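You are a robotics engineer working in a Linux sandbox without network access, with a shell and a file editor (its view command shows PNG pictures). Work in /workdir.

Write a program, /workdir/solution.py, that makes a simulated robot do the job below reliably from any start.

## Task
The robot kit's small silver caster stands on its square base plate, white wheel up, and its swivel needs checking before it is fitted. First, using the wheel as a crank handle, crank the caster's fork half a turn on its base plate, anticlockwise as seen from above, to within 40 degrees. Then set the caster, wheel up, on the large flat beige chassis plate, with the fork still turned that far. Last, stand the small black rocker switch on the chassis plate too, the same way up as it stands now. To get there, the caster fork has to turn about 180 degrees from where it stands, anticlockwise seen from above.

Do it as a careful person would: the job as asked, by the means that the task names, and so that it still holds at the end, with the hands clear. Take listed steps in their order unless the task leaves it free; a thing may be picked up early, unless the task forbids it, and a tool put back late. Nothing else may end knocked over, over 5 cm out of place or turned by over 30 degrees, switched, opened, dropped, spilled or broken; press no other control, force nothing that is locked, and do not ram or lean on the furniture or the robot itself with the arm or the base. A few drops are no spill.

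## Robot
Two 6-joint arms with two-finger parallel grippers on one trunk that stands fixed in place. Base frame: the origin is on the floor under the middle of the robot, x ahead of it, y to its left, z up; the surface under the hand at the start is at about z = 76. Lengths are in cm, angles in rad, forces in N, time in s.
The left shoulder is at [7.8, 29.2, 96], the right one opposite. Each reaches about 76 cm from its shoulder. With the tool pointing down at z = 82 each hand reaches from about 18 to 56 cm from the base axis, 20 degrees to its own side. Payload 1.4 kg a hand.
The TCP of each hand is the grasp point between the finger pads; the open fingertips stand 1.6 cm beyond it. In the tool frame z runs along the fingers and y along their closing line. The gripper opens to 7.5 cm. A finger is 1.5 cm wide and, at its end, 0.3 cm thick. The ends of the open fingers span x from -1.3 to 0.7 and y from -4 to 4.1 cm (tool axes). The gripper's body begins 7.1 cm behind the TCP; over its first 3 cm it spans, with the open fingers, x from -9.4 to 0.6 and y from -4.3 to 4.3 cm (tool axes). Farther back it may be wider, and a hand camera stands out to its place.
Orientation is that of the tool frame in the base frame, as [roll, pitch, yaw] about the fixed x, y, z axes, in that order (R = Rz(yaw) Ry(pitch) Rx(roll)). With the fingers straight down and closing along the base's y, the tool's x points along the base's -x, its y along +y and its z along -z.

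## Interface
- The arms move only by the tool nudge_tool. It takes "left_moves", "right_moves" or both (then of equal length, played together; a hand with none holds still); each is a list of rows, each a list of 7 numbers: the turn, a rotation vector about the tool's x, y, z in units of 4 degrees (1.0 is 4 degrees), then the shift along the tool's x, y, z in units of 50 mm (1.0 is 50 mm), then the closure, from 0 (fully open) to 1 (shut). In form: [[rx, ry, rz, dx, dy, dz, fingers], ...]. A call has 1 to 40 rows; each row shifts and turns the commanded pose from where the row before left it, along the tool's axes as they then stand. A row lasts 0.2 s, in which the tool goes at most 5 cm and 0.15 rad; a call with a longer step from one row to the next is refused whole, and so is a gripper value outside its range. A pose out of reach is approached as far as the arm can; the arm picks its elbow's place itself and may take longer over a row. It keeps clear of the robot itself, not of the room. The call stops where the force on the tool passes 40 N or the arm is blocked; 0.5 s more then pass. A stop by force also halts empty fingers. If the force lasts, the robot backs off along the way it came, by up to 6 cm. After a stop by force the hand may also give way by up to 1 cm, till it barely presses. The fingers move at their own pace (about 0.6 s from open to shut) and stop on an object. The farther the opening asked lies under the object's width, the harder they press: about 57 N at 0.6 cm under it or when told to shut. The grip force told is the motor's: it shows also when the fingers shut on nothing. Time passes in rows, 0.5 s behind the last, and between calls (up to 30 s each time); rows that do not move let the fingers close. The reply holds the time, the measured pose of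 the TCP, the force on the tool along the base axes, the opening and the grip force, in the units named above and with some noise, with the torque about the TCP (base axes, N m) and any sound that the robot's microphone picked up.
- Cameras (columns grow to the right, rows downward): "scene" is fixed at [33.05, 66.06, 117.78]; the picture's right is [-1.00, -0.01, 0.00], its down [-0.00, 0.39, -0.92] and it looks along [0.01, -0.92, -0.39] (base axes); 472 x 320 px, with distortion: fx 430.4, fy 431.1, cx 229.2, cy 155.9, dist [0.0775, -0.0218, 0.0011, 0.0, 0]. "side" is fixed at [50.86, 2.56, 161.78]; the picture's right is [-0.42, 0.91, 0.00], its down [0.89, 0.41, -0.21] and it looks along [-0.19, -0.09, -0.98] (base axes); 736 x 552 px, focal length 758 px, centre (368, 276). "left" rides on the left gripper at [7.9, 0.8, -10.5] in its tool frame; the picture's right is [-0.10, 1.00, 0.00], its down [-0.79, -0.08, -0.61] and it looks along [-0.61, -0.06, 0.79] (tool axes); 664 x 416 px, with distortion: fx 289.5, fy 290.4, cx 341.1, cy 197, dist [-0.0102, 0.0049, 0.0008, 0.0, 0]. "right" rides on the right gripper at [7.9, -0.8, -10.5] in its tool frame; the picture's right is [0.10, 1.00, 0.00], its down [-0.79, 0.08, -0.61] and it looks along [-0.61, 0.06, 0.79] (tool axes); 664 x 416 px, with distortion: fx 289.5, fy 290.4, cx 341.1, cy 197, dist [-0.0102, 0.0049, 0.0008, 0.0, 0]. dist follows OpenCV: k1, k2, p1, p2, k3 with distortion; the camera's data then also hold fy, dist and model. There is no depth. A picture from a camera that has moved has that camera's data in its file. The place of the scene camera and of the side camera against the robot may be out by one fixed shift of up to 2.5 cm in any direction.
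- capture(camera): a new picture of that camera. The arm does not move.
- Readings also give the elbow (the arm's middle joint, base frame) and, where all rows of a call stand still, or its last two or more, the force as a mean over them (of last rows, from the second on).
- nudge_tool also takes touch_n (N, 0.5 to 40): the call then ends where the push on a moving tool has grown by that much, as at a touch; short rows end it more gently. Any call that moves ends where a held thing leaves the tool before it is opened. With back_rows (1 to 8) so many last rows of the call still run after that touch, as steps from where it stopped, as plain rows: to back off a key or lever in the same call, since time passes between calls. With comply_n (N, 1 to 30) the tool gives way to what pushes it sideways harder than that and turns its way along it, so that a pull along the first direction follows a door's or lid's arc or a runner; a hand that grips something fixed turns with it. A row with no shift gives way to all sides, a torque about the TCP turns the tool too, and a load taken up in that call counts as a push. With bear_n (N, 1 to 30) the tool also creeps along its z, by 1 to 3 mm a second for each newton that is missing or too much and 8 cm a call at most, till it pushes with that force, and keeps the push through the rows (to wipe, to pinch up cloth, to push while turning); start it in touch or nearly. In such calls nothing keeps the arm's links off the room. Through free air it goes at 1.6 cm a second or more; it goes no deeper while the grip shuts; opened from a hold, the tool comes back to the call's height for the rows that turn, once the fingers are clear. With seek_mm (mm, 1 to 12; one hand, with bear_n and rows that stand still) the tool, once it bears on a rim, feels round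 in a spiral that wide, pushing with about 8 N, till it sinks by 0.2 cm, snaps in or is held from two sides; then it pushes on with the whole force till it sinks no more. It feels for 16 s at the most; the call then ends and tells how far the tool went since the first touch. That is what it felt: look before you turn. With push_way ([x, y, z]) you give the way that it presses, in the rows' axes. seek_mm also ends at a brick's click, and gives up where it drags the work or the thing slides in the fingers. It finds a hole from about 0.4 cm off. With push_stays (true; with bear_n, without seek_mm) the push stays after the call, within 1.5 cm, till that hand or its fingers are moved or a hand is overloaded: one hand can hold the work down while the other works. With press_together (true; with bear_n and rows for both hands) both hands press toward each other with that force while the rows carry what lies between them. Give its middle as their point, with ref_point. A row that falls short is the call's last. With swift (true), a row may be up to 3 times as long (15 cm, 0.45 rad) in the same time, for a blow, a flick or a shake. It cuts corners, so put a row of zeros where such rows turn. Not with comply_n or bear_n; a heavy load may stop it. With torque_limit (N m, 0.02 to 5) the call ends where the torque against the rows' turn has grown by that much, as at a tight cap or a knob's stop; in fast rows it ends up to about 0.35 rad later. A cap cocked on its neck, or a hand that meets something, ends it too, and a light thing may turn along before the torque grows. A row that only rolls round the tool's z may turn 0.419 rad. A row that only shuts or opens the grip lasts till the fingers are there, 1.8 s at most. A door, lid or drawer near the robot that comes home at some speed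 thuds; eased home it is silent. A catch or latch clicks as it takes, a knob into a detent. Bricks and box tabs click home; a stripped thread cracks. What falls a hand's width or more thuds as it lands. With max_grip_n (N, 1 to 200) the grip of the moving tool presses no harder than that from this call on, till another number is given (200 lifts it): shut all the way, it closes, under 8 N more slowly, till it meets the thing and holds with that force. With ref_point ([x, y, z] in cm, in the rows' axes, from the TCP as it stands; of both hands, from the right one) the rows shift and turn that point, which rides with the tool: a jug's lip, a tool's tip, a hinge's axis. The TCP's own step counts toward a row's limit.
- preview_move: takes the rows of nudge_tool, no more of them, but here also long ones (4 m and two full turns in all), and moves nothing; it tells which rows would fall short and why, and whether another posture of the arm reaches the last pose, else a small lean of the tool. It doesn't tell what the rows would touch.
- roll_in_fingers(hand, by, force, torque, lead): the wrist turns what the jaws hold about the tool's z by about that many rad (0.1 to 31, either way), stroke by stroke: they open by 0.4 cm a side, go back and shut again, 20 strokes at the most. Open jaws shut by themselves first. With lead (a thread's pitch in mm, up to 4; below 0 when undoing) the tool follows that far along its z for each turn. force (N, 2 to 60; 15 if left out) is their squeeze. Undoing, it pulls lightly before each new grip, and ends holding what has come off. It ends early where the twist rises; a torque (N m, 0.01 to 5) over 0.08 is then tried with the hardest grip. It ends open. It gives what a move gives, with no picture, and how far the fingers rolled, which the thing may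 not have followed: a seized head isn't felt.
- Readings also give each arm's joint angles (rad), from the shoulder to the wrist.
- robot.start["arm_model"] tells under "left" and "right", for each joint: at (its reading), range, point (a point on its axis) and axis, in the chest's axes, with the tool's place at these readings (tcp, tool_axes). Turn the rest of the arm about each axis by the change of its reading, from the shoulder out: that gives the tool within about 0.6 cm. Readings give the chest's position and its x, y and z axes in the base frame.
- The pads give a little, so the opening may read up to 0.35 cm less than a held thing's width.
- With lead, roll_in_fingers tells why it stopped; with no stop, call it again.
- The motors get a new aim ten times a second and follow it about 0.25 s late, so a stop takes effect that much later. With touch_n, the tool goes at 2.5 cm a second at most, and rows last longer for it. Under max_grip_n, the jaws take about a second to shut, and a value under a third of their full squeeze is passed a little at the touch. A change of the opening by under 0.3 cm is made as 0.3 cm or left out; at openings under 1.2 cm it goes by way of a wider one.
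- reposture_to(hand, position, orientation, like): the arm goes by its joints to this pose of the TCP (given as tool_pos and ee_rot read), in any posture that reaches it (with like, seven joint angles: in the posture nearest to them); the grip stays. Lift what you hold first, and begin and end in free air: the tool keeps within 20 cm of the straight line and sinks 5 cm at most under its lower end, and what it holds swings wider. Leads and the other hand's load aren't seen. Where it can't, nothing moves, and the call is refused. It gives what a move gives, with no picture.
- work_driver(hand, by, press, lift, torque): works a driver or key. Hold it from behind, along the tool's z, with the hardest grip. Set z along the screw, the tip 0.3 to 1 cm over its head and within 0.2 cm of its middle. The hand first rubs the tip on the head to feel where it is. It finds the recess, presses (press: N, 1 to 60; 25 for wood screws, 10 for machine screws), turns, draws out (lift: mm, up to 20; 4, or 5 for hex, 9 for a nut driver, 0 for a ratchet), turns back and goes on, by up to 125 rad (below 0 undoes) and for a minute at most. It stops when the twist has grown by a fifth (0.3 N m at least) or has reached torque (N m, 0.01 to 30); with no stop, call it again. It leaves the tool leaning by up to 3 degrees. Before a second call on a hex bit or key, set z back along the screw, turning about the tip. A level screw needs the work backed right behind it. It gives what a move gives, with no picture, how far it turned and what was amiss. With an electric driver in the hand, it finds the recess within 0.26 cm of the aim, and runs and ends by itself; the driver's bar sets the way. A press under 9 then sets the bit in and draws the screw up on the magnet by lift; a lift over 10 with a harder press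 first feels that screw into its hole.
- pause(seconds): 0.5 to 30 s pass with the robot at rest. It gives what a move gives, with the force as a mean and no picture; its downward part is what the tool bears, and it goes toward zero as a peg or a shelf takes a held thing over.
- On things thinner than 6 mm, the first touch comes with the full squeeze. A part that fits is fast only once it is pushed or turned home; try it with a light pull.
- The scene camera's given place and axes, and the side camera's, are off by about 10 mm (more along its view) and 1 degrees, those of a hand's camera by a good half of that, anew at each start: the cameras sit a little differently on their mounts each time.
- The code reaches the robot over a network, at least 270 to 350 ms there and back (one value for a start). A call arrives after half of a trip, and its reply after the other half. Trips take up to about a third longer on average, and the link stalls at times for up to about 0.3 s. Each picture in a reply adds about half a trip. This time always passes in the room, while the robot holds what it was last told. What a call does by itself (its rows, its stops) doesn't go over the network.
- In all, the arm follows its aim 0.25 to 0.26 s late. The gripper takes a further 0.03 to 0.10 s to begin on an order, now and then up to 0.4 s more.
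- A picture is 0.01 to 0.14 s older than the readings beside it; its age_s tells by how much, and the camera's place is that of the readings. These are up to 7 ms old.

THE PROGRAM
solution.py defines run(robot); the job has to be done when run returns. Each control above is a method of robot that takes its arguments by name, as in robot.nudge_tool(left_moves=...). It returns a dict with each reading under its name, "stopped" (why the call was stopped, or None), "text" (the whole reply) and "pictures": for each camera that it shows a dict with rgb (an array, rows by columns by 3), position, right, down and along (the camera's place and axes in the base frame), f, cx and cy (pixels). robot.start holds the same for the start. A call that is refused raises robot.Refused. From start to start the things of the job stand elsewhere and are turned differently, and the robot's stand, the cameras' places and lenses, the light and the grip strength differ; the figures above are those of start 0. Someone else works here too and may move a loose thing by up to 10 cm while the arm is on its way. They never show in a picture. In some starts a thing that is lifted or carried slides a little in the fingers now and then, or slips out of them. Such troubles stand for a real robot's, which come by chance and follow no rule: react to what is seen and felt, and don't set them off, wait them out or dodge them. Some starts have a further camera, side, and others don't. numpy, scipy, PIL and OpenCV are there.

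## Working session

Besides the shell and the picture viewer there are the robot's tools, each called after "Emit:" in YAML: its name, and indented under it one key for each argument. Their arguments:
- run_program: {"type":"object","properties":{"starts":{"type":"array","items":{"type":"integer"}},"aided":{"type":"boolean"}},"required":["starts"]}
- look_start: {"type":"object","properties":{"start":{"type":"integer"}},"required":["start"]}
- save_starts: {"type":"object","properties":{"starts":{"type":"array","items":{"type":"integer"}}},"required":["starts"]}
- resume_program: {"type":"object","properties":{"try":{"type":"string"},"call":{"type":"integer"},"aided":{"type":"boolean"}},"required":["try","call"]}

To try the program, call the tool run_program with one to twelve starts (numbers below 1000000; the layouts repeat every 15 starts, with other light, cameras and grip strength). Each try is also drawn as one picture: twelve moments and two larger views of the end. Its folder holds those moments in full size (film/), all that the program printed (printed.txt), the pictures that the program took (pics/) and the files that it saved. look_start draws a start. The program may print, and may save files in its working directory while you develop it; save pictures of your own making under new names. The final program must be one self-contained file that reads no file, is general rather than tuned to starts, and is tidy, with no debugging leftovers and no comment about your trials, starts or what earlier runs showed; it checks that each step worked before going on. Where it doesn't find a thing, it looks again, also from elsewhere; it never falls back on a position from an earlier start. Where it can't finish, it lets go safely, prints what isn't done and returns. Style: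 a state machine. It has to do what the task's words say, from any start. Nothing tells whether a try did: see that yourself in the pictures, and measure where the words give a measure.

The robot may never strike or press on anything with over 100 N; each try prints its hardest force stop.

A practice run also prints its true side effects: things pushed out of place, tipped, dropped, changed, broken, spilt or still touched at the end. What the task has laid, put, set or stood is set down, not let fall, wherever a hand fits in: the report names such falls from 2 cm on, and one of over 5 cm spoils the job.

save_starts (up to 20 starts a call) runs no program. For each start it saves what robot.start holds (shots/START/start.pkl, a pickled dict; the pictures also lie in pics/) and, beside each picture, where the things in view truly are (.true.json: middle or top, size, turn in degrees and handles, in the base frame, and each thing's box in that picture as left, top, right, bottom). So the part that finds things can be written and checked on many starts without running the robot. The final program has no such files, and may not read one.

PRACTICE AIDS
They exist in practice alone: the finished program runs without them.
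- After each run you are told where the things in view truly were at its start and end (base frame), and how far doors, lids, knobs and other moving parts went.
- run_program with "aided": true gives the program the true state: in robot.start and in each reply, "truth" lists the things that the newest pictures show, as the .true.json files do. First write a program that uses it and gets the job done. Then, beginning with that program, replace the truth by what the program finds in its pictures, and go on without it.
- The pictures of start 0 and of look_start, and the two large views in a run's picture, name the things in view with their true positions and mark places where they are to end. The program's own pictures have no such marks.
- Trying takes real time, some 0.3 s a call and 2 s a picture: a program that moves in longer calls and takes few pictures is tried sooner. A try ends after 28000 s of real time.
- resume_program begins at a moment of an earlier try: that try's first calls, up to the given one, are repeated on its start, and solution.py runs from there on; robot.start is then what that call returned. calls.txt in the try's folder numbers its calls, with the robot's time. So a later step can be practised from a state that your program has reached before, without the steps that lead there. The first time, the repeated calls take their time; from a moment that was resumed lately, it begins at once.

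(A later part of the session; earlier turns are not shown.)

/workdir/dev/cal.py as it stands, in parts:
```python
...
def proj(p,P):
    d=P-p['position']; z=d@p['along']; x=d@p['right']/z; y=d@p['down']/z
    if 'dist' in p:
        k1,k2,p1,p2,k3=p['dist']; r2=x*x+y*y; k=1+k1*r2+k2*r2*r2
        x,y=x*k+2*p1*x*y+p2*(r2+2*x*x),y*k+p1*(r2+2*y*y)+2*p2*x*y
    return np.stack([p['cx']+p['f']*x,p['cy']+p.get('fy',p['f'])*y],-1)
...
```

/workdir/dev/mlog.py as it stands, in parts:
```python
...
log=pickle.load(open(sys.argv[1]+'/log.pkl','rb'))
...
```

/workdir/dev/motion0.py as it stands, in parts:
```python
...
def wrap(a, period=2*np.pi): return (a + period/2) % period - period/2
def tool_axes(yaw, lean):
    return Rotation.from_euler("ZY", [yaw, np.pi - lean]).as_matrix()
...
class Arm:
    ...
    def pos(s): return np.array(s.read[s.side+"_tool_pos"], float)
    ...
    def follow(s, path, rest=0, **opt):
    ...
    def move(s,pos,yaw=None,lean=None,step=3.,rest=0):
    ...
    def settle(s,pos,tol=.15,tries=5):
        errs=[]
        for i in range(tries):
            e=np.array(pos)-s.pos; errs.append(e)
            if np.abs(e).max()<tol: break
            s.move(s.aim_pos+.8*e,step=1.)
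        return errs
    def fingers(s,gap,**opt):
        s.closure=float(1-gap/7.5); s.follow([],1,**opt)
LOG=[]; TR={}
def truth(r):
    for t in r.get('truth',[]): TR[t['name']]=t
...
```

```bash
cd /workdir; cat dev/e4.py; cat dev/cal.py; cat dev/tips.py; cat dev/crops.py; cat dev/mlog.py
```

```text
def run(robot):
    truth(robot.start); out=open('out.txt','w')
    rng=np.random.default_rng(int(abs(robot.start['left_tool_pos'][0])*1000))
    A={s:Arm(robot,s) for s in('left','right')}
    sg={'left':1,'right':-1}
    for s,a in A.items(): a.move([32,sg[s]*40,96],0,0)
    for s,a in A.items():
        a.move([36,sg[s]*12,94],0,0); cap(a,'survey open')
        a.fingers(0.3); a.move([36,-sg[s]*3,94]); cap(a,'survey shut')
        a.fingers(4.5)
        for name,z in(('caster wheel',82.7),('rocker switch',81.),('chassis plate',82.)):
            t=TR[name]; p=np.array([*t['centre'][:2],z])
            y0=np.arctan2(t['axis'][0],-t['axis'][1]) if name=='caster wheel' else np.radians(t['yaw'])
            opts=[(wrap(y0+k*np.pi/2+rng.normal()*.15),k) for k in range(4)]
            opts=[(y,best_lean(s,p,y,40)) for y,k in opts]; opts=[o for o in opts if o[1] is not None]
            for y,l in opts[:2 if name!='chassis plate' else 1]:
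                a.move([*a.aim_pos[:2],max(86,a.aim_pos[2])]); a.move(p+[0,0,86-z],y,l); a.move(p)
                errs=a.settle(p)
                print(name,s,'lean',np.degrees(l),'post',np.round(posture(s,p,y,l),2),'q',a.read[s+'_joint angles'],'errs',*errs,file=out)
                cap(a,name)
                if name=='chassis plate':
                    a.fingers(.3)
                    for i in range(16):
                        a.move(a.aim_pos-[0,0,.8],step=.4,rest=3)
                        if a.fz>5 and a.pos[2]<79: break
                    print('  touch plate',s,'lean',np.degrees(l),a.pos,a.aim_pos,a.fz,file=out); cap(a,'touch')
        a.move([*a.aim_pos[:2],87]); a.move([32,sg[s]*40,96],0,0)
    pickle.dump(LOG,open('log.pkl','wb')); out.close()
import pickle,json,glob,cv2,numpy as np,sys
from scipy.spatial.transform import Rotation as Rot
from scipy.optimize import least_squares
from scipy.ndimage import map_coordinates,gaussian_filter
np.set_printoptions(precision=2,suppress=True,linewidth=200)
def proj(p,P):
    d=P-p['position']; z=d@p['along']; x=d@p['right']/z; y=d@p['down']/z
    if 'dist' in p:
        k1,k2,p1,p2,k3=p['dist']; r2=x*x+y*y; k=1+k1*r2+k2*r2*r2
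        x,y=x*k+2*p1*x*y+p2*(r2+2*x*x),y*k+p1*(r2+2*y*y)+2*p2*x*y
    return np.stack([p['cx']+p['f']*x,p['cy']+p.get('fy',p['f'])*y],-1)
def moved(p,x):
    q=dict(p); R=Rot.from_rotvec(x[3:6]).as_matrix(); q['position']=p['position']+x[:3]
    for k in('right','down','along'): q[k]=R@p[k]
    return q
# template: tile from start 2 side camera
d=pickle.load(open('/workdir/shots/2/start.pkl','rb')); p=d['pictures']['side']
t=[t for t in json.load(open('/workdir/shots/2/pics/000_side.true.json'))['things'] if t['name']=='chassis plate'][0]
S=20; u,v=np.meshgrid(np.arange(-12,12,1/S),np.arange(-9,9,1/S))
def world(t,u,v,z=76.3):
    a=np.radians(t['yaw']); return np.stack([t['centre'][0]+u*np.cos(a)-v*np.sin(a),t['centre'][1]+u*np.sin(a)+v*np.cos(a),u*0+z],-1)
q=proj(p,world(t,u*1.004+.3,v-.34)).astype(np.float32); im=cv2.remap(p['rgb'],q[...,0],q[...,1],cv2.INTER_CUBIC).astype(float)
TM=np.clip((im[...,1]-105)/50,0,1)
if __name__=='__main__':
    cv2.imwrite('/workdir/v/b.png',cv2.resize((TM*255).astype(np.uint8),None,fx=2,fy=2))
def fitcam(l):
    p=l['pic']; t=l['truth']['chassis plate']; g=p['rgb'].astype(float)
    sel=gaussian_filter(TM,10)>.04
    P=world(t,u,v)[::3,::3][sel[::3,::3]]; x=np.zeros(6)
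    dark=(g.max(2)<90)&(g[...,0]<1.5*g[...,2]+10); dark=cv2.dilate(cv2.morphologyEx(dark.astype(np.uint8),cv2.MORPH_OPEN,np.ones((5,5),np.uint8)),np.ones((9,9),np.uint8))>0
    for sig in(.8,.4,.2,.08):
        T=gaussian_filter(TM,sig*S)[::3,::3][sel[::3,::3]]
        pq=proj(moved(p,x),P); dep=(P-p['position'])@p['along']
        ok=(pq[:,0]>8)&(pq[:,0]<656)&(pq[:,1]>8)&(pq[:,1]<300)&(dep>3)
        ok[ok]=~dark[pq[ok,1].astype(int),pq[ok,0].astype(int)]
        if ok.mean()<.6: return None
        G=gaussian_filter(np.log(g[...,1]+10),sig*290/np.median(dep[ok])*.8)
        def res(x):
            q=proj(moved(p,x),P[ok]); s=map_coordinates(G,[q[:,1],q[:,0]],order=1,mode='nearest')
            A=np.c_[T[ok],np.ones(ok.sum()),P[ok,:2]-P[ok,:2].mean(0)]; c=np.linalg.lstsq(A,s,rcond=None)[0]
            return np.r_[(s-A@c)/max(c[0],.1),x[:3]*.1,x[3:]*1.]
        r=least_squares(res,x,x_scale=[1,1,1,.05,.05,.05],loss='soft_l1',f_scale=.2,diff_step=None,max_nfev=20); x=r.x
    return x,np.sqrt(np.mean(r.fun**2)),ok.mean()
if __name__=='__main__':
  for run in sys.argv[1:]:
    for i,l in enumerate(pickle.load(open(run+'/log.pkl','rb'))):
        f=fitcam(l)
        if f and f[1]<.25:
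            x=f[0]; p=l['pic']; tcp=np.array(l['read'][l['cam']+'_tool_pos']); R=Rot.from_euler('xyz',l['read'][l['cam']+'_ee_rot']).as_matrix()
            at=x[:3]+Rot.from_rotvec(x[3:]).apply(tcp-p['position'])-(tcp-p['position'])
            print(run[-2:],i,l['cam'],l['tag'][:12].ljust(12),'tcp',tcp,'rot(world)',np.degrees(x[3:]),'shift@tcp world',at,'tool',R.T@at,'rms %.2f vis %.2f'%f[1:])
import sys,pickle,cv2,numpy as np,glob
from scipy.spatial.transform import Rotation as Rot
ims=[]
for s,i in[(22,0),(22,1),(22,2),(24,6)]:
    l=pickle.load(open(f'/workdir/runs/006_start{s}/log.pkl','rb'))[i]; g=l['pic']['rgb'][140:400,100:650,::-1]
    g=np.clip((g/255.)**.6*255,0,255).astype(np.uint8); g=cv2.resize(g,None,fx=1.8,fy=1.8)
    for x in range(100,650,50): cv2.putText(g,str(x),(int((x-100)*1.8),12),0,.4,(0,255,0)); cv2.line(g,(int((x-100)*1.8),0),(int((x-100)*1.8),468),(0,160,0))
    for y in range(150,400,50): cv2.putText(g,str(y),(0,int((y-140)*1.8)),0,.4,(0,255,0)); cv2.line(g,(0,int((y-140)*1.8)),(990,int((y-140)*1.8)),(0,160,0))
    ims.append(g); print(l['read'][l['cam']+'_finger_gap'])
cv2.imwrite('v/a.png',np.vstack([np.hstack(ims[:2]),np.hstack(ims[2:])]))
import sys,glob,pickle,cv2,numpy as np
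sys.path.insert(0,'dev'); from cal import proj
name,tag,half,sc,nc=sys.argv[1],sys.argv[2],int(sys.argv[3]),float(sys.argv[4]),int(sys.argv[5])
ims=[]
for run in sys.argv[6:]:
    for i,l in enumerate(pickle.load(open(run+'/log.pkl','rb'))):
        if not l['tag'].startswith(tag): continue
        u,v=proj(l['pic'],np.array(l['truth'][name]['centre'])+[0,0,.8 if name=='caster' else 0])
        if not(0<u<664 and 0<v<416): continue
        im=cv2.getRectSubPix(l['pic']['rgb'][:,:,::-1].copy(),(2*half,2*half),(u,v))
        f=im.astype(np.float32)+8; c=np.log(f[...,2]/f[...,0]); g=cv2.cvtColor(np.clip(255-c*170-30,0,255).astype(np.uint8),cv2.COLOR_GRAY2BGR)
        im=cv2.resize(np.hstack([im,g]),None,fx=sc,fy=sc,interpolation=cv2.INTER_CUBIC); cv2.putText(im,run[-2:]+':'+str(i),(3,14),0,.5,(0,255,0),1); ims.append(im)
while len(ims)%nc: ims.append(ims[0]*0)
cv2.imwrite('v/a.png',np.vstack([np.hstack(ims[i:i+nc]) for i in range(0,len(ims),nc)]))
import pickle,sys,cv2,numpy as np
log=pickle.load(open(sys.argv[1]+'/log.pkl','rb'))
idx=[int(a) for a in sys.argv[3:]] or range(len(log))
ims=[]
for i in idx:
    im=log[i]['pic']['rgb'][:,:,::-1].copy(); im=cv2.resize(im,(664,int(664*im.shape[0]/im.shape[1]))); im=cv2.copyMakeBorder(im,0,max(0,416-im.shape[0]),0,0,0)[:416]
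    cv2.putText(im,str(i)+' '+log[i]['tag'],(5,25),0,0.7,(0,255,0),2); ims.append(im)
while len(ims)%3: ims.append(ims[0]*0)
cv2.imwrite(sys.argv[2],np.vstack([np.hstack(ims[i:i+3]) for i in range(0,len(ims),3)]))
```

```bash
cd /workdir; python dev/mlog.py runs/006_start22 v/a.png 0 1 2 3 4 5 6 7 8; python - <<'E'
import pickle
for s in range(21,29):
    L=pickle.load(open(f'runs/006_start{s}/log.pkl','rb'))
    print(s,[(l['cam'][0],l['tag'][:9]) for l in L])
print(L[0]['truth']); print({k:v for k,v in L[0]['pic'].items() if k!='rgb'}); print(L[0]['read'])
E
```

```text
21 [('l', 'survey op'), ('l', 'survey sh'), ('l', 'caster wh'), ('l', 'caster wh'), ('l', 'rocker sw'), ('l', 'rocker sw'), ('l', 'chassis p'), ('l', 'touch'), ('r', 'survey op'), ('r', 'survey sh'), ('r', 'caster wh'), ('r', 'rocker sw'), ('r', 'rocker sw'), ('r', 'chassis p'), ('r', 'touch')]
22 [('l', 'survey op'), ('l', 'survey sh'), ('l', 'caster wh'), ('l', 'caster wh'), ('l', 'rocker sw'), ('l', 'rocker sw'), ('r', 'survey op'), ('r', 'survey sh'), ('r', 'rocker sw'), ('r', 'chassis p'), ('r', 'touch')]
23 [('l', 'survey op'), ('l', 'survey sh'), ('l', 'caster wh'), ('l', 'caster wh'), ('l', 'rocker sw'), ('l', 'rocker sw'), ('l', 'chassis p'), ('l', 'touch'), ('r', 'survey op'), ('r', 'survey sh'), ('r', 'caster wh'), ('r', 'caster wh'), ('r', 'rocker sw'), ('r', 'chassis p'), ('r', 'touch')]
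24 [('l', 'survey op'), ('l', 'survey sh'), ('l', 'caster wh'), ('l', 'rocker sw'), ('l', 'rocker sw'), ('r', 'survey op'), ('r', 'survey sh'), ('r', 'caster wh'), ('r', 'rocker sw'), ('r', 'rocker sw'), ('r', 'chassis p'), ('r', 'touch')]
25 [('l', 'survey op'), ('l', 'survey sh'), ('l', 'caster wh'), ('l', 'caster wh'), ('l', 'rocker sw'), ('l', 'rocker sw'), ('l', 'chassis p'), ('l', 'touch'), ('r', 'survey op'), ('r', 'survey sh'), ('r', 'rocker sw'), ('r', 'rocker sw'), ('r', 'chassis p'), ('r', 'touch')]
26 [('l', 'survey op'), ('l', 'survey sh'), ('l', 'caster wh'), ('l', 'caster wh'), ('l', 'rocker sw'), ('l', 'rocker sw'), ('r', 'survey op'), ('r', 'survey sh'), ('r', 'caster wh'), ('r', 'caster wh'), ('r', 'rocker sw'), ('r', 'rocker sw'), ('r', 'chassis p'), ('r', 'touch')]
27 [('l', 'survey op'), ('l', 'survey sh'), ('l', 'rocker sw'), ('l', 'rocker sw'), ('r', 'survey op'), ('r', 'survey sh'), ('r', 'rocker sw'), ('r', 'rocker sw'), ('r', 'chassis p'), ('r', 'touch')]
28 [('l', 'survey op'), ('l', 'survey sh'), ('l', 'caster wh'), ('l', 'caster wh'), ('l', 'rocker sw'), ('l', 'rocker sw'), ('l', 'chassis p'), ('l', 'touch'), ('r', 'survey op'), ('r', 'survey sh'), ('r', 'rocker sw'), ('r', 'rocker sw'), ('r', 'chassis p'), ('r', 'touch')]
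{'caster': {'name': 'caster', 'centre': [53.0, 16.8, 76.1], 'size': [3.4, 3.7, 0.3], 'yaw': -120.0, 'tilt': 0, 'foot_top_z': [76.0, 76.3]}, 'caster fork': {'name': 'caster fork', 'centre': [53.1, 16.7, 76.7], 'moves': 'turns', 'axis': [0.0, 0.0, 1.0], 'pivot': [53.0, 16.8, 76.3], 'now': -0.0, 'shut_open': [0.0, 360.0]}, 'caster wheel': {'name': 'caster wheel', 'centre': [54.0, 15.7, 78.0], 'moves': 'turns', 'axis': [-0.73, -0.68, 0.0], 'pivot': [54.0, 15.7, 78.0], 'now': 0.0, 'shut_open': [0.0, 360.0]}, 'chassis plate': {'name': 'chassis plate', 'centre': [50.4, -11.4, 76.1], 'size': [20.5, 14.6, 0.3], 'yaw': -72.0, 'tilt': 0, 'foot_top_z': [76.0, 76.3]}, 'rocker switch': {'name': 'rocker switch', 'centre': [42.0, 9.4, 76.7], 'size': [1.6, 1.1, 1.4], 'yaw': 7.0, 'tilt': 0, 'foot_top_z': [76.0, 77.4]}, 'rocker': {'name': 'rocker', 'centre': [42.0, 9.4, 77.5], 'moves': 'turns', 'axis': [-0.12, 0.99, 0.0], 'pivot': [42.0, 9.4, 77.4], 'now': 11.0, 'shut_open': [11.0, -11.0]}}
{'position': array([ 27.86,  12.93, 104.69]), 'right': array([ 0.0995,  0.9949, -0.0116]), 'down': array([ 0.7867, -0.0716,  0.6132]), 'along': array([ 0.6093, -0.0701, -0.7898]), 'f': 289.5, 'cx': 341.1, 'cy': 197.0, 'fy': 290.4, 'dist': array([-0.0102,  0.0049,  0.0008,  0.    ,  0.    ]), 'model': 'radial', 'age_s': 0.096}
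{'stopped': None, 'time': 8.4, 'left_tool_pos': [35.84, 11.94, 94.1], 'left_ee_rot': [-3.129, 0.0, 3.138], 'left_wrist_force': [-8.0, 4.9, -2.7], 'left_wrist_torque': [-0.09, 0.0, -0.06], 'left_finger_gap': 7.5, 'left_gripper_force': 0.0, 'left_joint angles': [0.482, 0.447, 0.0, 1.431, 1.258, 1.56, 0.478], 'left_elbow': [17.9, 23.81, 119.81], 'right_tool_pos': [31.68, -39.87, 96.09], 'right_ee_rot': [-3.136, -0.004, 3.14], 'right_wrist_force': [-3.5, 1.4, -1.4], 'right_wrist_torque': [-0.07, 0.02, -0.03], 'right_finger_gap': 7.5, 'right_gripper_force': 0.1, 'right_joint angles': [-0.314, 0.173, 0.0, 1.714, 1.257, 1.576, -0.312], 'right_elbow': [12.21, -32.01, 122.01], "left joints allow a turn about the tool's z of": [2.618, -1.571], 'chest position': [-0.01, 0.02, 95.97], 'chest axes': [[1.0, 0.0, 0.0], [0.0, 1.0, 0.0], [0.0, 0.0, 1.0]]}
```

View /workdir/v/a.png

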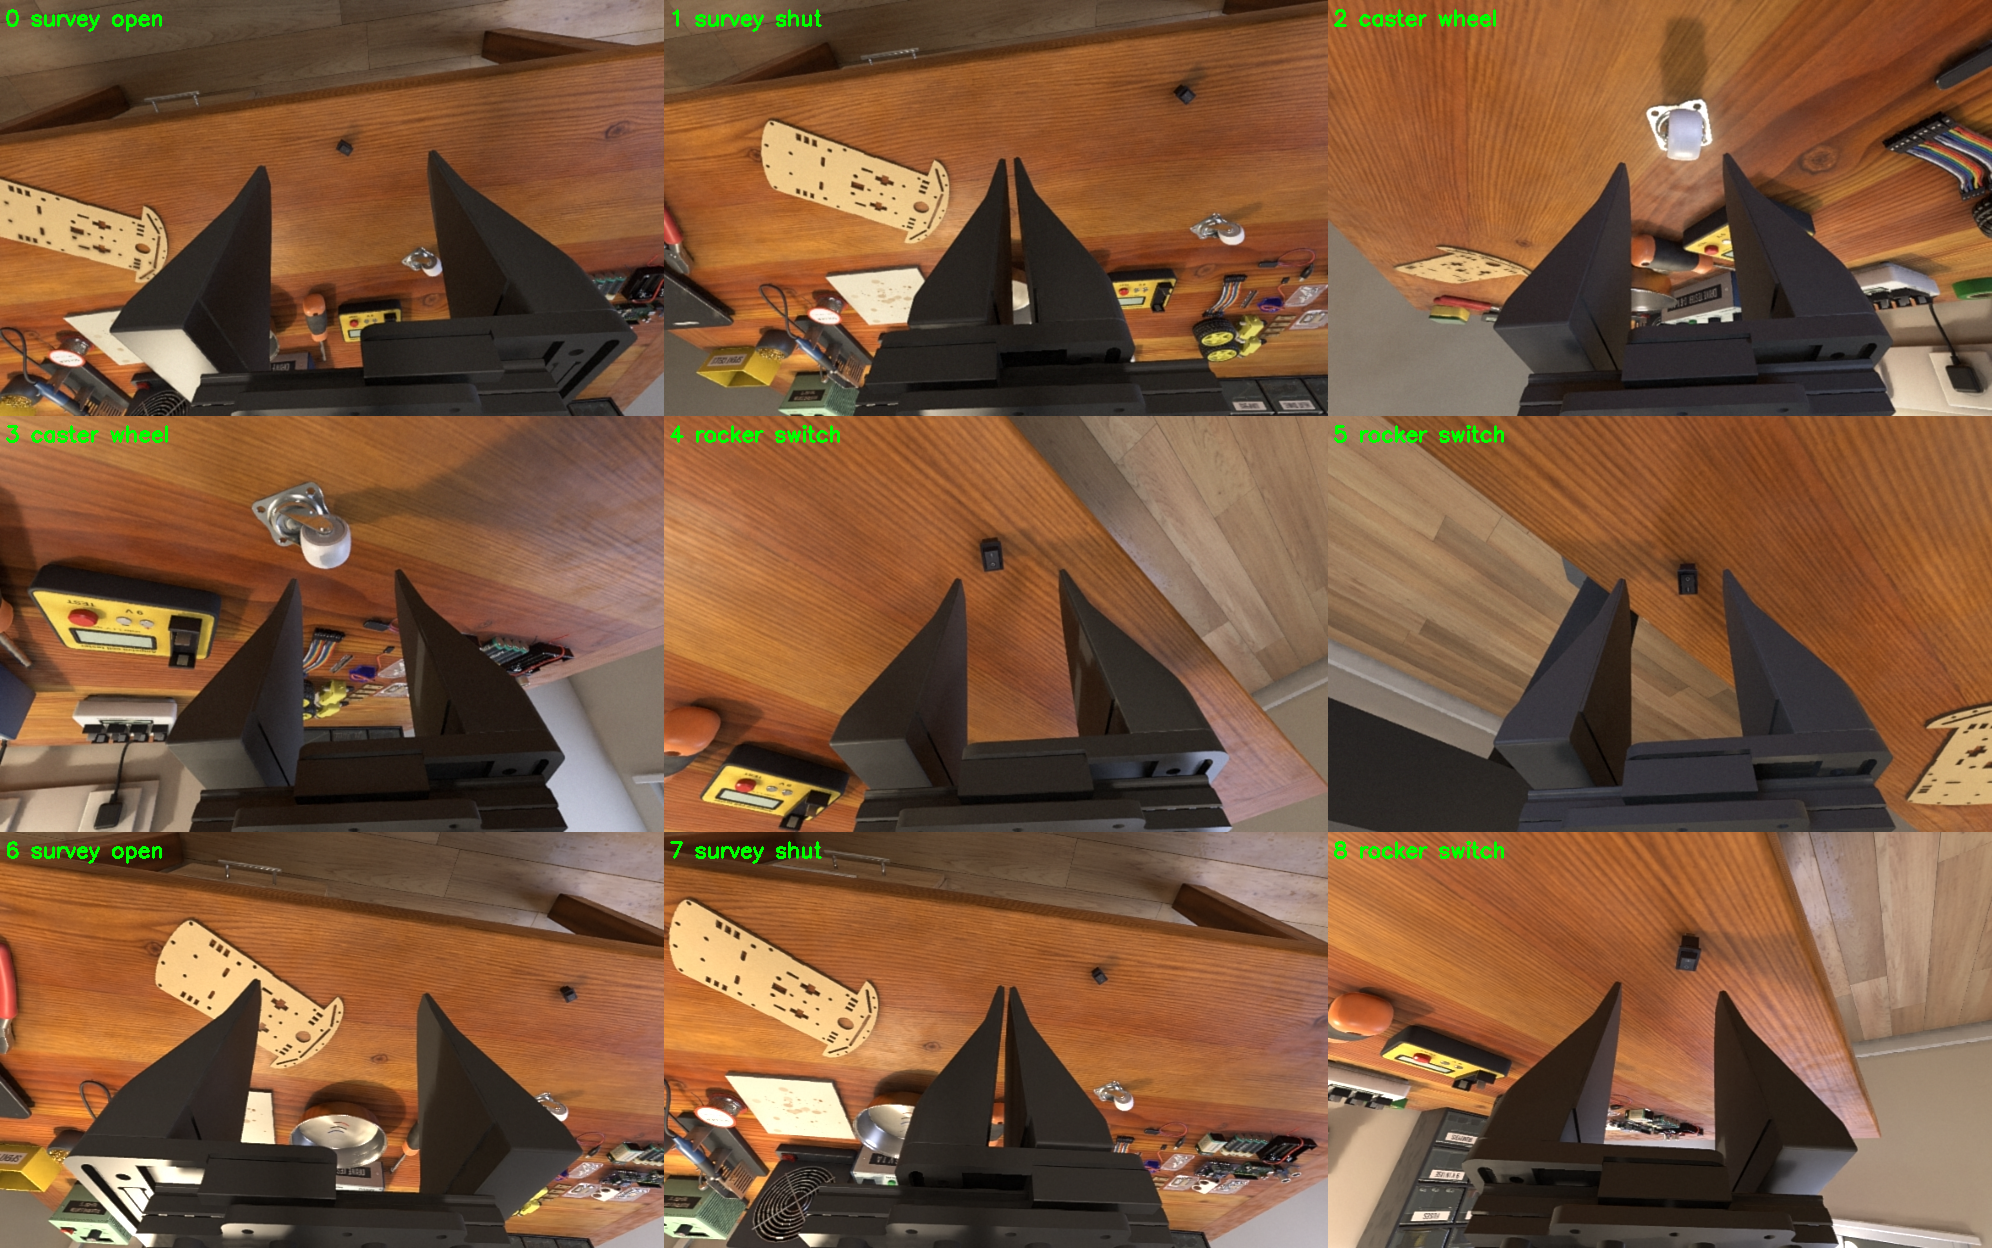

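```bash
cd /workdir; time python dev/cal.py runs/006_start2[1-8] | cut -c1-170
```

```text
21 0 left survey open  tcp [36.07 12.05 94.1 ] rot(world) [-2.66 -3.07 -1.6 ] shift@tcp world [-1.14 -1.06  0.85] tool [ 1.13 -1.07 -0.85] rms 0.17 vis 0.92
21 6 left chassis plat tcp [ 47.37 -12.04  82.  ] rot(world) [-2.56 -3.84 -1.7 ] shift@tcp world [-0.77  0.44  0.63] tool [ 0.03 -0.73 -0.8 ] rms 0.18 vis 0.70
21 8 right survey open  tcp [ 35.94 -11.95  94.25] rot(world) [ 1.54 -1.26  0.13] shift@tcp world [0.24 0.16 0.18] tool [-0.24  0.16 -0.18] rms 0.18 vis 0.86
21 9 right survey shut  tcp [35.8   2.34 94.31] rot(world) [ 1.75 -0.58  0.19] shift@tcp world [0.06 0.17 0.11] tool [-0.06  0.17 -0.11] rms 0.18 vis 1.00
22 2 left caster wheel tcp [59.59 22.09 82.38] rot(world) [ 1.08  4.59 -0.82] shift@tcp world [-0.51 -0.22 -0.98] tool [ 0.54 -0.53  0.84] rms 0.24 vis 0.95
22 6 right survey open  tcp [ 36.1  -12.1   93.98] rot(world) [-1.3  -0.41  2.61] shift@tcp world [ 0.81 -0.2  -0.28] tool [-0.8  -0.2   0.28] rms 0.17 vis 0.85
22 7 right survey shut  tcp [35.93  2.77 94.02] rot(world) [-1.4  -0.82  2.62] shift@tcp world [ 0.72 -0.2  -0.35] tool [-0.72 -0.2   0.36] rms 0.18 vis 0.96
22 9 right chassis plat tcp [ 48.91 -21.43  82.1 ] rot(world) [-1.34 -0.    2.78] shift@tcp world [ 0.56 -0.37 -0.34] tool [-0.67  0.03  0.34] rms 0.23 vis 0.90
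23 0 left survey open  tcp [36.05 12.1  94.24] rot(world) [ 0.57 -0.9  -1.36] shift@tcp world [-0.51 -0.1   0.11] tool [ 0.51 -0.1  -0.11] rms 0.13 vis 0.99
23 1 left survey shut  tcp [36.11 -1.96 94.47] rot(world) [ 0.81 -1.14 -1.37] shift@tcp world [-0.36 -0.18 -0.17] tool [ 0.36 -0.18  0.17] rms 0.14 vis 0.99
23 2 left caster wheel tcp [37.68 11.55 82.63] rot(world) [ 0.96  0.74 -1.49] shift@tcp world [0.04 0.57 0.04] tool [ 0.42 -0.4  -0.05] rms 0.09 vis 0.63
23 4 left rocker switc tcp [51.73  1.21 80.96] rot(world) [ 0.87 -0.28 -1.38] shift@tcp world [-0.22  0.81 -0.24] tool [ 0.87 -0.01 -0.07] rms 0.16 vis 0.77
23 6 left chassis plat tcp [ 41.77 -13.44  81.63] rot(world) [ 1.36 -1.06 -1.35] shift@tcp world [-0.32  0.37 -0.68] tool [0.72 0.11 0.41] rms 0.16 vis 0.93
23 7 left touch        tcp [ 42.55 -14.45  78.38] rot(world) [ 1.38 -1.2  -1.25] shift@tcp world [-0.37  0.31 -0.58] tool [0.7  0.04 0.28] rms 0.22 vis 0.92
23 8 right survey open  tcp [ 35.95 -12.27  94.17] rot(world) [-0.57  0.71 -3.8 ] shift@tcp world [-0.35  0.01  0.01] tool [ 0.35  0.01 -0.01] rms 0.14 vis 0.99
23 9 right survey shut  tcp [35.89  2.29 94.23] rot(world) [-0.98  0.77 -3.73] shift@tcp world [-0.34 -0.16  0.01] tool [ 0.34 -0.16 -0.02] rms 0.15 vis 1.00
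23 13 right chassis plat tcp [ 42.32 -14.25  81.99] rot(world) [-0.51  0.89 -3.8 ] shift@tcp world [ 0.11  0.03 -0.01] tool [-0.07  0.09  0.01] rms 0.19 vis 0.93
24 0 left survey open  tcp [35.91 12.03 93.94] rot(world) [-1.12 -1.94 -0.3 ] shift@tcp world [-0.43 -0.34  0.75] tool [ 0.44 -0.34 -0.75] rms 0.15 vis 0.70
24 1 left survey shut  tcp [36.04 -2.15 94.27] rot(world) [-1.41 -2.1  -0.41] shift@tcp world [-0.49 -0.68  0.1 ] tool [ 0.5  -0.68 -0.1 ] rms 0.21 vis 0.60
24 2 left caster wheel tcp [51.49  6.69 82.65] rot(world) [-0.62 -2.12 -0.27] shift@tcp world [-0.43  0.17  0.75] tool [ 0.23 -0.1  -0.85] rms 0.16 vis 0.82
24 3 left rocker switc tcp [43.81 -5.05 80.92] rot(world) [-1.37 -2.17 -0.24] shift@tcp world [ 0.04 -0.2   0.52] tool [-0.29  0.12 -0.46] rms 0.17 vis 0.86
24 5 right survey open  tcp [ 35.93 -12.08  94.18] rot(world) [ 0.45 -1.96  1.97] shift@tcp world [ 0.19 -0.21 -0.33] tool [-0.19 -0.21  0.33] rms 0.17 vis 0.81
24 6 right survey shut  tcp [35.87  2.37 94.13] rot(world) [ 0.57 -1.52  2.06] shift@tcp world [ 0.09 -0.13 -0.35] tool [-0.08 -0.13  0.34] rms 0.17 vis 0.99
24 10 right chassis plat tcp [ 52.99 -12.84  81.99] rot(world) [-0.05 -1.61  2.03] shift@tcp world [ 0.25 -0.51 -0.09] tool [-0.31 -0.46  0.14] rms 0.19 vis 0.93
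25 0 left survey open  tcp [35.83 11.98 93.91] rot(world) [ 1.54 -0.22  0.14] shift@tcp world [ 0.26  0.21 -0.2 ] tool [-0.26  0.21  0.2 ] rms 0.16 vis 0.96
25 1 left survey shut  tcp [35.94 -2.08 94.36] rot(world) [ 1.68 -0.7   0.19] shift@tcp world [ 0.25  0.11 -0.45] tool [-0.25  0.12  0.44] rms 0.16 vis 1.00
25 8 right survey open  tcp [ 35.91 -11.76  94.17] rot(world) [-2.61  1.23 -2.6 ] shift@tcp world [-0.78 -0.74  0.24] tool [ 0.78 -0.73 -0.25] rms 0.21 vis 0.96
25 9 right survey shut  tcp [35.8   2.8  94.18] rot(world) [-3.04  0.89 -2.54] shift@tcp world [-0.58 -0.89  0.07] tool [ 0.59 -0.89 -0.09] rms 0.18 vis 1.00
26 0 left survey open  tcp [35.9  12.09 94.19] rot(world) [-0.21 -1.66  0.76] shift@tcp world [ 0.32  0.52 -0.3 ] tool [-0.32  0.53  0.3 ] rms 0.16 vis 0.92
26 1 left survey shut  tcp [35.86 -2.19 94.34] rot(world) [-0.45 -1.59  0.83] shift@tcp world [ 0.16  0.39 -0.45] tool [-0.15  0.4   0.45] rms 0.15 vis 1.00
26 6 right survey open  tcp [ 35.82 -11.98  94.23] rot(world) [-1.9  -1.17 -0.37] shift@tcp world [ 0.52  0.06 -0.02] tool [-0.52  0.05  0.02] rms 0.18 vis 0.80
26 7 right survey shut  tcp [35.81  2.24 94.37] rot(world) [-1.98 -1.58 -0.39] shift@tcp world [ 0.57  0.13 -0.2 ] tool [-0.57  0.13  0.2 ] rms 0.20 vis 1.00
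27 2 left rocker switc tcp [44.12 -3.27 81.03] rot(world) [-0.8  -2.89 -0.14] shift@tcp world [ 0.02 -0.49  0.26] tool [-0.53  0.09 -0.17] rms 0.16 vis 0.79
27 4 right survey open  tcp [ 36.   -12.18  94.1 ] rot(world) [-1.32 -0.45  2.84] shift@tcp world [0.34 0.03 0.17] tool [-0.34  0.03 -0.17] rms 0.17 vis 0.89
27 5 right survey shut  tcp [35.67  2.84 94.1 ] rot(world) [-1.42 -0.82  2.7 ] shift@tcp world [0.33 0.21 0.13] tool [-0.33  0.21 -0.12] rms 0.15 vis 0.79
27 8 right chassis plat tcp [57.39 -8.37 82.02] rot(world) [-2.38 -0.25  2.27] shift@tcp world [-0.07  0.43 -0.01] tool [ 0.06  0.43 -0.02] rms 0.17 vis 0.92
28 0 left survey open  tcp [35.84 11.94 94.1 ] rot(world) [0.41 1.34 4.5 ] shift@tcp world [0.21 0.45 0.53] tool [-0.21  0.45 -0.54] rms 0.14 vis 0.87
28 2 left caster wheel tcp [53.92 15.63 82.56] rot(world) [-0.28  2.15  4.35] shift@tcp world [-0.08  0.59  0.33] tool [ 0.38  0.4  -0.4 ] rms 0.17 vis 0.99
28 6 left chassis plat tcp [ 50.44 -11.49  81.92] rot(world) [0.73 3.79 3.42] shift@tcp world [ 0.07  1.14 -0.4 ] tool [ 1.05  0.45 -0.37] rms 0.24 vis 0.72
28 8 right survey open  tcp [ 35.85 -11.99  94.18] rot(world) [-1.14 -0.74 -1.85] shift@tcp world [ 0.26 -0.65 -0.98] tool [-0.26 -0.66  0.97] rms 0.14 vis 0.91
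28 9 right survey shut  tcp [35.89  2.21 94.29] rot(world) [-1.12 -1.01 -1.88] shift@tcp world [ 0.28 -0.57 -1.08] tool [-0.27 -0.58  1.07] rms 0.15 vis 0.99
28 12 right chassis plat tcp [ 50.83 -11.83  81.86] rot(world) [-1.01 -1.22 -1.49] shift@tcp world [-0.06 -0.66 -1.13] tool [-0.6  -0.28  1.12] rms 0.24 vis 0.65
real	1m18.995s
user	2m26.721s
sys	0m0.455s
```

```bash
cd /workdir; python - <<'E'
import sys,glob,pickle,cv2,numpy as np
sys.path.insert(0,'dev'); from cal import proj
ims=[]
for s,i in [(21,2),(21,3),(21,10),(23,2),(23,3),(22,3),(24,2),(28,2)]:
    l=pickle.load(open(f'runs/006_start{s}/log.pkl','rb'))[i]
    u,v=proj(l['pic'],np.array(l['truth']['caster']['centre'])+[0,0,1.2])
    im=cv2.getRectSubPix(l['pic']['rgb'][:,:,::-1].copy(),(124,124),(u,v))
    ims.append(cv2.resize(im,None,fx=3.5,fy=3.5,interpolation=cv2.INTER_CUBIC))
cv2.imwrite('v/a.png',np.vstack([np.hstack(ims[:4]),np.hstack(ims[4:])]))
E
python - <<'E'
import json
for t in json.load(open('/workdir/shots/0/pics/000_side.true.json'))['things']:
    if 'caster' in t['name'] or 'rocker' in t['name']: print(t)
E
```

```text
{'name': 'caster fork', 'centre': [41.4, 8.0, 76.7], 'moves': 'turns', 'axis': [0.0, 0.0, 1.0], 'pivot': [41.3, 8.1, 76.3], 'now': -0.0, 'shut_open': [0.0, 360.0], 'box': [422, 377, 451, 404]}
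{'name': 'caster', 'centre': [41.3, 8.1, 76.1], 'size': [3.4, 3.7, 0.3], 'yaw': -110.0, 'tilt': 0, 'foot_top_z': [76.0, 76.3], 'box': [419, 368, 460, 410]}
{'name': 'rocker switch', 'centre': [49.5, 9.6, 76.7], 'size': [1.6, 1.1, 1.4], 'yaw': 26.0, 'tilt': 0, 'foot_top_z': [76.0, 77.4], 'box': [416, 457, 427, 472]}
{'name': 'caster wheel', 'centre': [42.5, 7.2, 78.0], 'moves': 'turns', 'axis': [-0.6, -0.8, 0.0], 'pivot': [42.5, 7.2, 78.0], 'now': 0.0, 'shut_open': [0.0, 360.0], 'box': [416, 383, 442, 406]}
{'name': 'rocker', 'centre': [49.5, 9.6, 77.5], 'moves': 'turns', 'axis': [-0.45, 0.9, 0.0], 'pivot': [49.5, 9.6, 77.4], 'now': 11.0, 'shut_open': [11.0, -11.0], 'box': [418, 459, 425, 470]}
```

View /workdir/v/a.png

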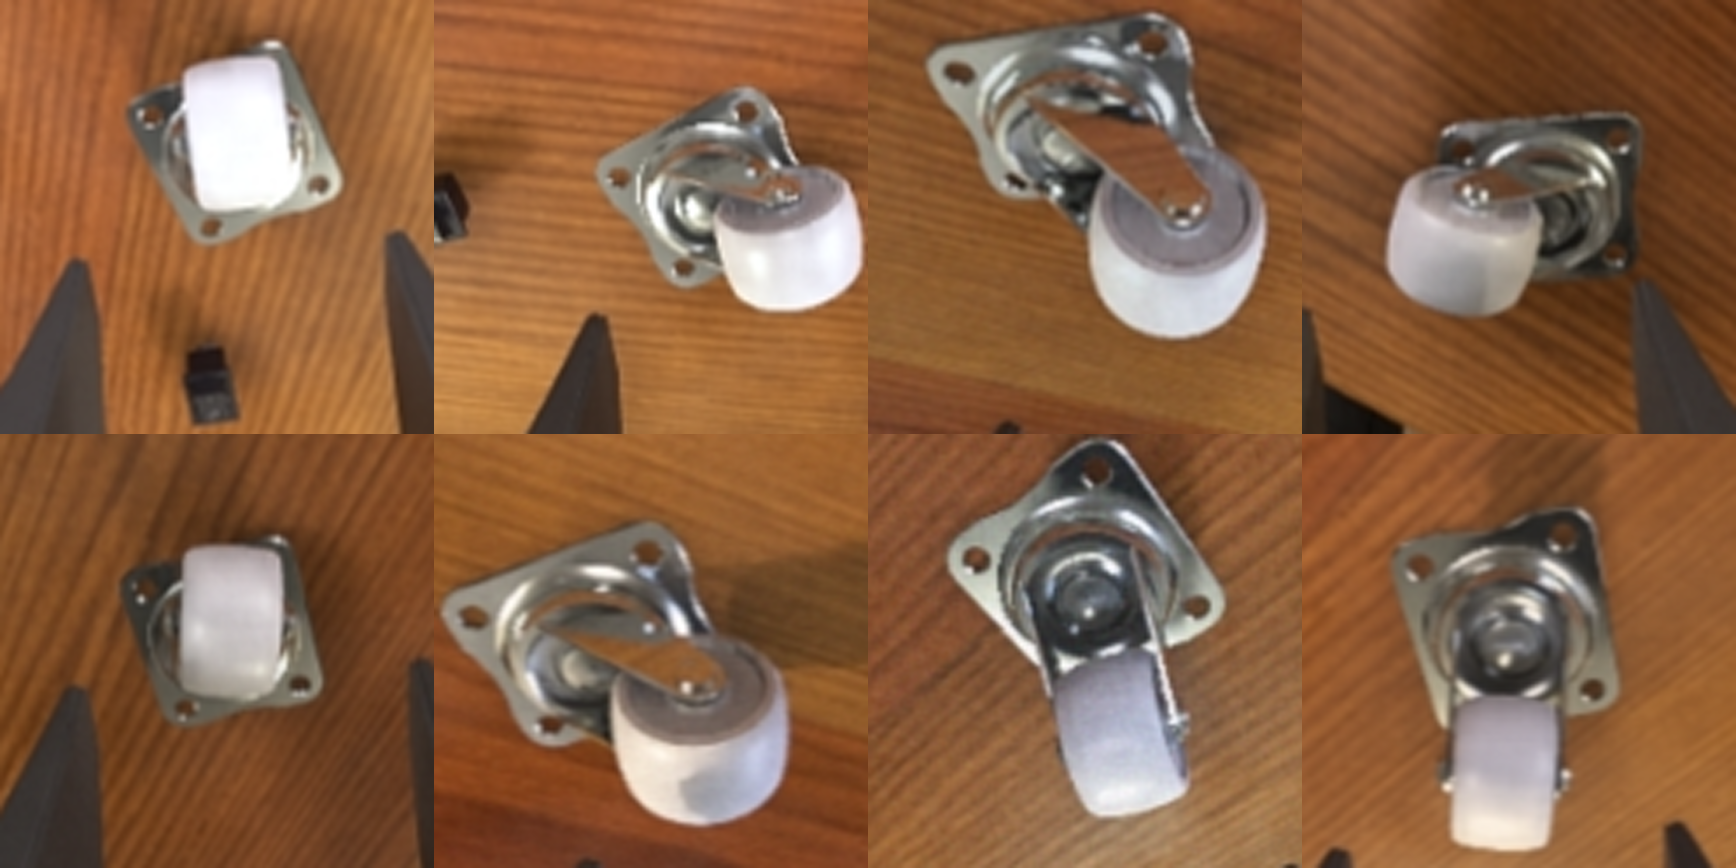

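```bash
cd /workdir; cat > dev/e5.py <<'E'
def run(robot):
    truth(robot.start)
    a=Arm(robot,'left'); b=Arm(robot,'right'); b.move([32,-40,96],0,0)
    def st(tag):
        r=robot.capture(camera='left'); truth(r)
        LOG.append(dict(tag=tag,cam='left',pic=r['pictures']['left'],read={k:v for k,v in a.read.items() if k not in('pictures','truth','text')},truth=dict(TR)))
        c=TR['caster']; print(tag,'z %.2f gap %.2f fz %.1f'%(a.pos[2],a.gap,a.fz),'base',c['centre'][:2],c['yaw'],c['tilt'],'fork',TR['caster fork']['now'],'wheel',TR['caster wheel']['now'])
    def wheel():
        w=np.array(TR['caster wheel']['centre'][:2]); c=np.array(TR['caster']['centre'][:2]); ax=TR['caster wheel']['axis']
        return w,c,np.arctan2(ax[0],-ax[1])
    def crank(ang):
        w,c,_=wheel(); z=a.pos[2]; a.move(a.aim_pos-[0,0,1.8],step=.5,rest=3); print('  pressed',a.pos[2],a.fz)
        p0=a.aim_pos.copy(); m0=a.pos.copy(); path=[]
        for t in np.linspace(0,1,13)[1:]:
            R=Rotation.from_euler('z',ang*t).as_matrix(); d=np.append(m0[:2]-c,0)
            path.append((p0+R@d-d,tool_axes(a.yaw+ang*t,0)))
        a.yaw+=ang; a.follow(path,3); st('cranked')
        a.move(a.pos); a.fingers(4.5); a.move([*a.aim_pos[:2],84]); st('up')
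    for mode in('side','tread'):
        w,c,y=wheel(); y=y+(np.pi/2 if mode=='tread' else 0); y=wrap(y+1.0,np.pi)-1.0
        a.fingers(4.5); a.move([*w,86],y,0); a.move([*w,83]); a.settle([*w,83])
        for z in((80.7,80.4,80.1,79.8,79.5,80.25) if mode=='side' else (80.3,80,79.7,79.4,79.1,78.8,79.4)):
            a.fingers(3.6); a.move([*a.aim_pos[:2],a.aim_pos[2]+z-a.pos[2]],step=1); a.settle([*w,z],tol=.1); a.fingers(0,max_grip_n=20); a.follow([],3); st(mode)
        crank(np.radians(60))
    pickle.dump(LOG,open('log.pkl','wb'))
E
cat dev/motion0.py dev/e5.py > solution.py
```

```text
(no output)
```

Emit:
run_program:
  starts: [0]
  aided: true

```text
start 0: the program ran to its end; ended at 175 s after 121 calls; force stops 0; side effects: none; picture: runs/007_start0/film.png
truly, at the start (base frame, cm): caster fork middle [41.4, 8.0, 76.7], turned to -0.0 degrees (shut 0.0, open 360.0); caster middle [41.3, 8.1, 76.1], turned -110.0 degrees; chassis plate middle [45.4, -6.9, 76.1], turned -71.0 degrees; rocker switch middle [49.5, 9.6, 76.7], turned 26.0 degrees; caster wheel middle [42.5, 7.2, 78.0], turned to 0.0 degrees (shut 0.0, open 360.0); rocker middle [49.5, 9.6, 77.5], turned to 11.0 degrees (shut 11.0, open -11.0); wire offcut middle [63.8, -8.2, 77.5], turned -104.0 degrees; wire offcut middle [65.0, -8.5, 77.5], turned -92.0 degrees; steel parts dish middle [65.0, -8.5, 78.1], turned -90.0 degrees; wire offcut middle [66.2, -8.8, 77.5], turned -80.0 degrees; test key middle [65.6, 10.6, 78.3], slid to -0.0 (shut 0.0, open 0.3); cross screwdriver middle [70.0, 4.5, 77.5], turned -4.0 degrees; sprung contact middle [65.0, 16.2, 78.9], slid to 0.0 (shut 0.0, open 0.3); soldering tile middle [66.5, -26.5, 76.3], turned -88.0 degrees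; cell tester middle [67.5, 13.2, 77.6], turned -90.0 degrees
truly, at the end (base frame, cm): caster fork middle [40.0, 9.0, 76.7], turned to 82.0 degrees (shut 0.0, open 360.0); caster middle [39.9, 8.9, 76.1], turned -102.0 degrees; chassis plate middle [45.4, -6.9, 76.1], turned -71.0 degrees; rocker switch middle [49.5, 9.6, 76.7], turned 26.0 degrees; caster wheel middle [40.8, 10.1, 78.0], turned to -1726.3 degrees (shut 0.0, open 360.0); rocker middle [49.5, 9.6, 77.5], turned to 11.0 degrees (shut 11.0, open -11.0); test key middle [65.6, 10.6, 78.3], slid to -0.0 (shut 0.0, open 0.3); sprung contact middle [65.0, 16.2, 78.9], slid to 0.0 (shut 0.0, open 0.3); pliers middle [46.8, -51.8, 76.8], turned -20.0 degrees; cell tester middle [67.5, 13.2, 77.6], turned -90.0 degrees; cross screwdriver middle [70.0, 4.5, 77.5], turned -4.0 degrees; wire offcut middle [63.8, -8.2, 77.5], turned -104.0 degrees; wire offcut middle [65.0, -8.5, 77.5], turned -92.0 degrees; steel parts dish middle [65.0, -8.5, 78.1], turned -90.0 degrees; wire offcut middle [66.2, -8.8, 77.5], turned -80.0 degrees; sponge middle [41.0, -66.0, 77.6]
truly, parts that move: caster fork turns from 0 (shut) to 360 (open) degrees: -0 at the start, -6.4 to 82 on the way, 82 at the end; caster wheel turns from 0 (shut) to 360 (open) degrees: 0 at the start, -2157.1 to 0 on the way, -1726.3 at the end; rocker turns from 11 (shut) to -11 (open) degrees: 11 at the start, 11 to 11 on the way, 11 at the end; test key slides from 0 (shut) to 3 (open) mm: -0 at the start, -0 to -0 on the way, -0 at the end; sprung contact slides from 0 (shut) to 3 (open) mm: 0 at the start, 0 to 0 on the way, 0 at the end; ribbon end turns from 0 (shut) to 75 (open) degrees: -0 at the start, -0 to -0 on the way, -0 at the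 end
side z 80.69 gap 1.50 fz 1.2 base [41.1, 8.0] -106.0 1 fork -3.3 wheel -1.4
side z 80.29 gap 1.50 fz 1.6 base [41.0, 8.0] -104.0 1 fork -5.3 wheel -60.8
side z 79.90 gap 1.82 fz 0.9 base [40.9, 8.1] -104.0 0 fork -5.5 wheel -73.4
side z 79.77 gap 1.82 fz 0.0 base [40.9, 8.1] -103.0 0 fork -6.3 wheel -73.4
side z 79.59 gap 1.85 fz 1.1 base [40.8, 8.2] -103.0 0 fork -5.8 wheel -73.4
side z 80.57 gap 0.00 fz -0.1 base [40.1, 8.8] -99.0 0 fork -2.0 wheel -1086.9
  pressed 79.41 1.31
cranked z 78.30 gap 0.00 fz -1.1 base [39.3, 8.9] -99.0 0 fork 25.3 wheel -2048.7
up z 83.40 gap 4.47 fz -1.5 base [39.3, 8.9] -99.0 0 fork 17.5 wheel -2069.7
tread z 80.82 gap 0.00 fz 4.1 base [39.4, 8.9] -99.0 0 fork 18.2 wheel -2066.5
tread z 80.83 gap 0.00 fz 2.7 base [39.5, 8.9] -99.0 0 fork 15.8 wheel -2072.0
STOP stopped in row 1 (left hand): the held thing left the tool; the commanded pose is now the measured one
tread z 80.89 gap 0.00 fz 0.2 base [39.5, 8.9] -99.0 0 fork 20.8 wheel -2096.9
tread z 79.58 gap 2.40 fz 0.2 base [39.4, 8.9] -99.0 0 fork 17.9 wheel -1992.0
tread z 79.29 gap 2.40 fz 0.8 base [39.4, 8.9] -99.0 0 fork 17.9 wheel -1992.3
tread z 78.74 gap 2.42 fz 1.3 base [39.2, 8.8] -100.0 0 fork 18.4 wheel -2156.9
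tread z 79.61 gap 2.40 fz 0.3 base [39.5, 8.8] -100.0 0 fork 18.4 wheel -1751.9
  pressed 79.15 5.85
cranked z 79.12 gap 2.40 fz 6.0 base [39.7, 8.8] -103.0 0 fork 81.0 wheel -1752.8
STOP stopped in row 1 (left hand): the held thing left the tool; the commanded pose is now the measured one
up z 85.01 gap 4.47 fz -1.8 base [39.9, 8.9] -102.0 0 fork 82.0 wheel -1726.3
```

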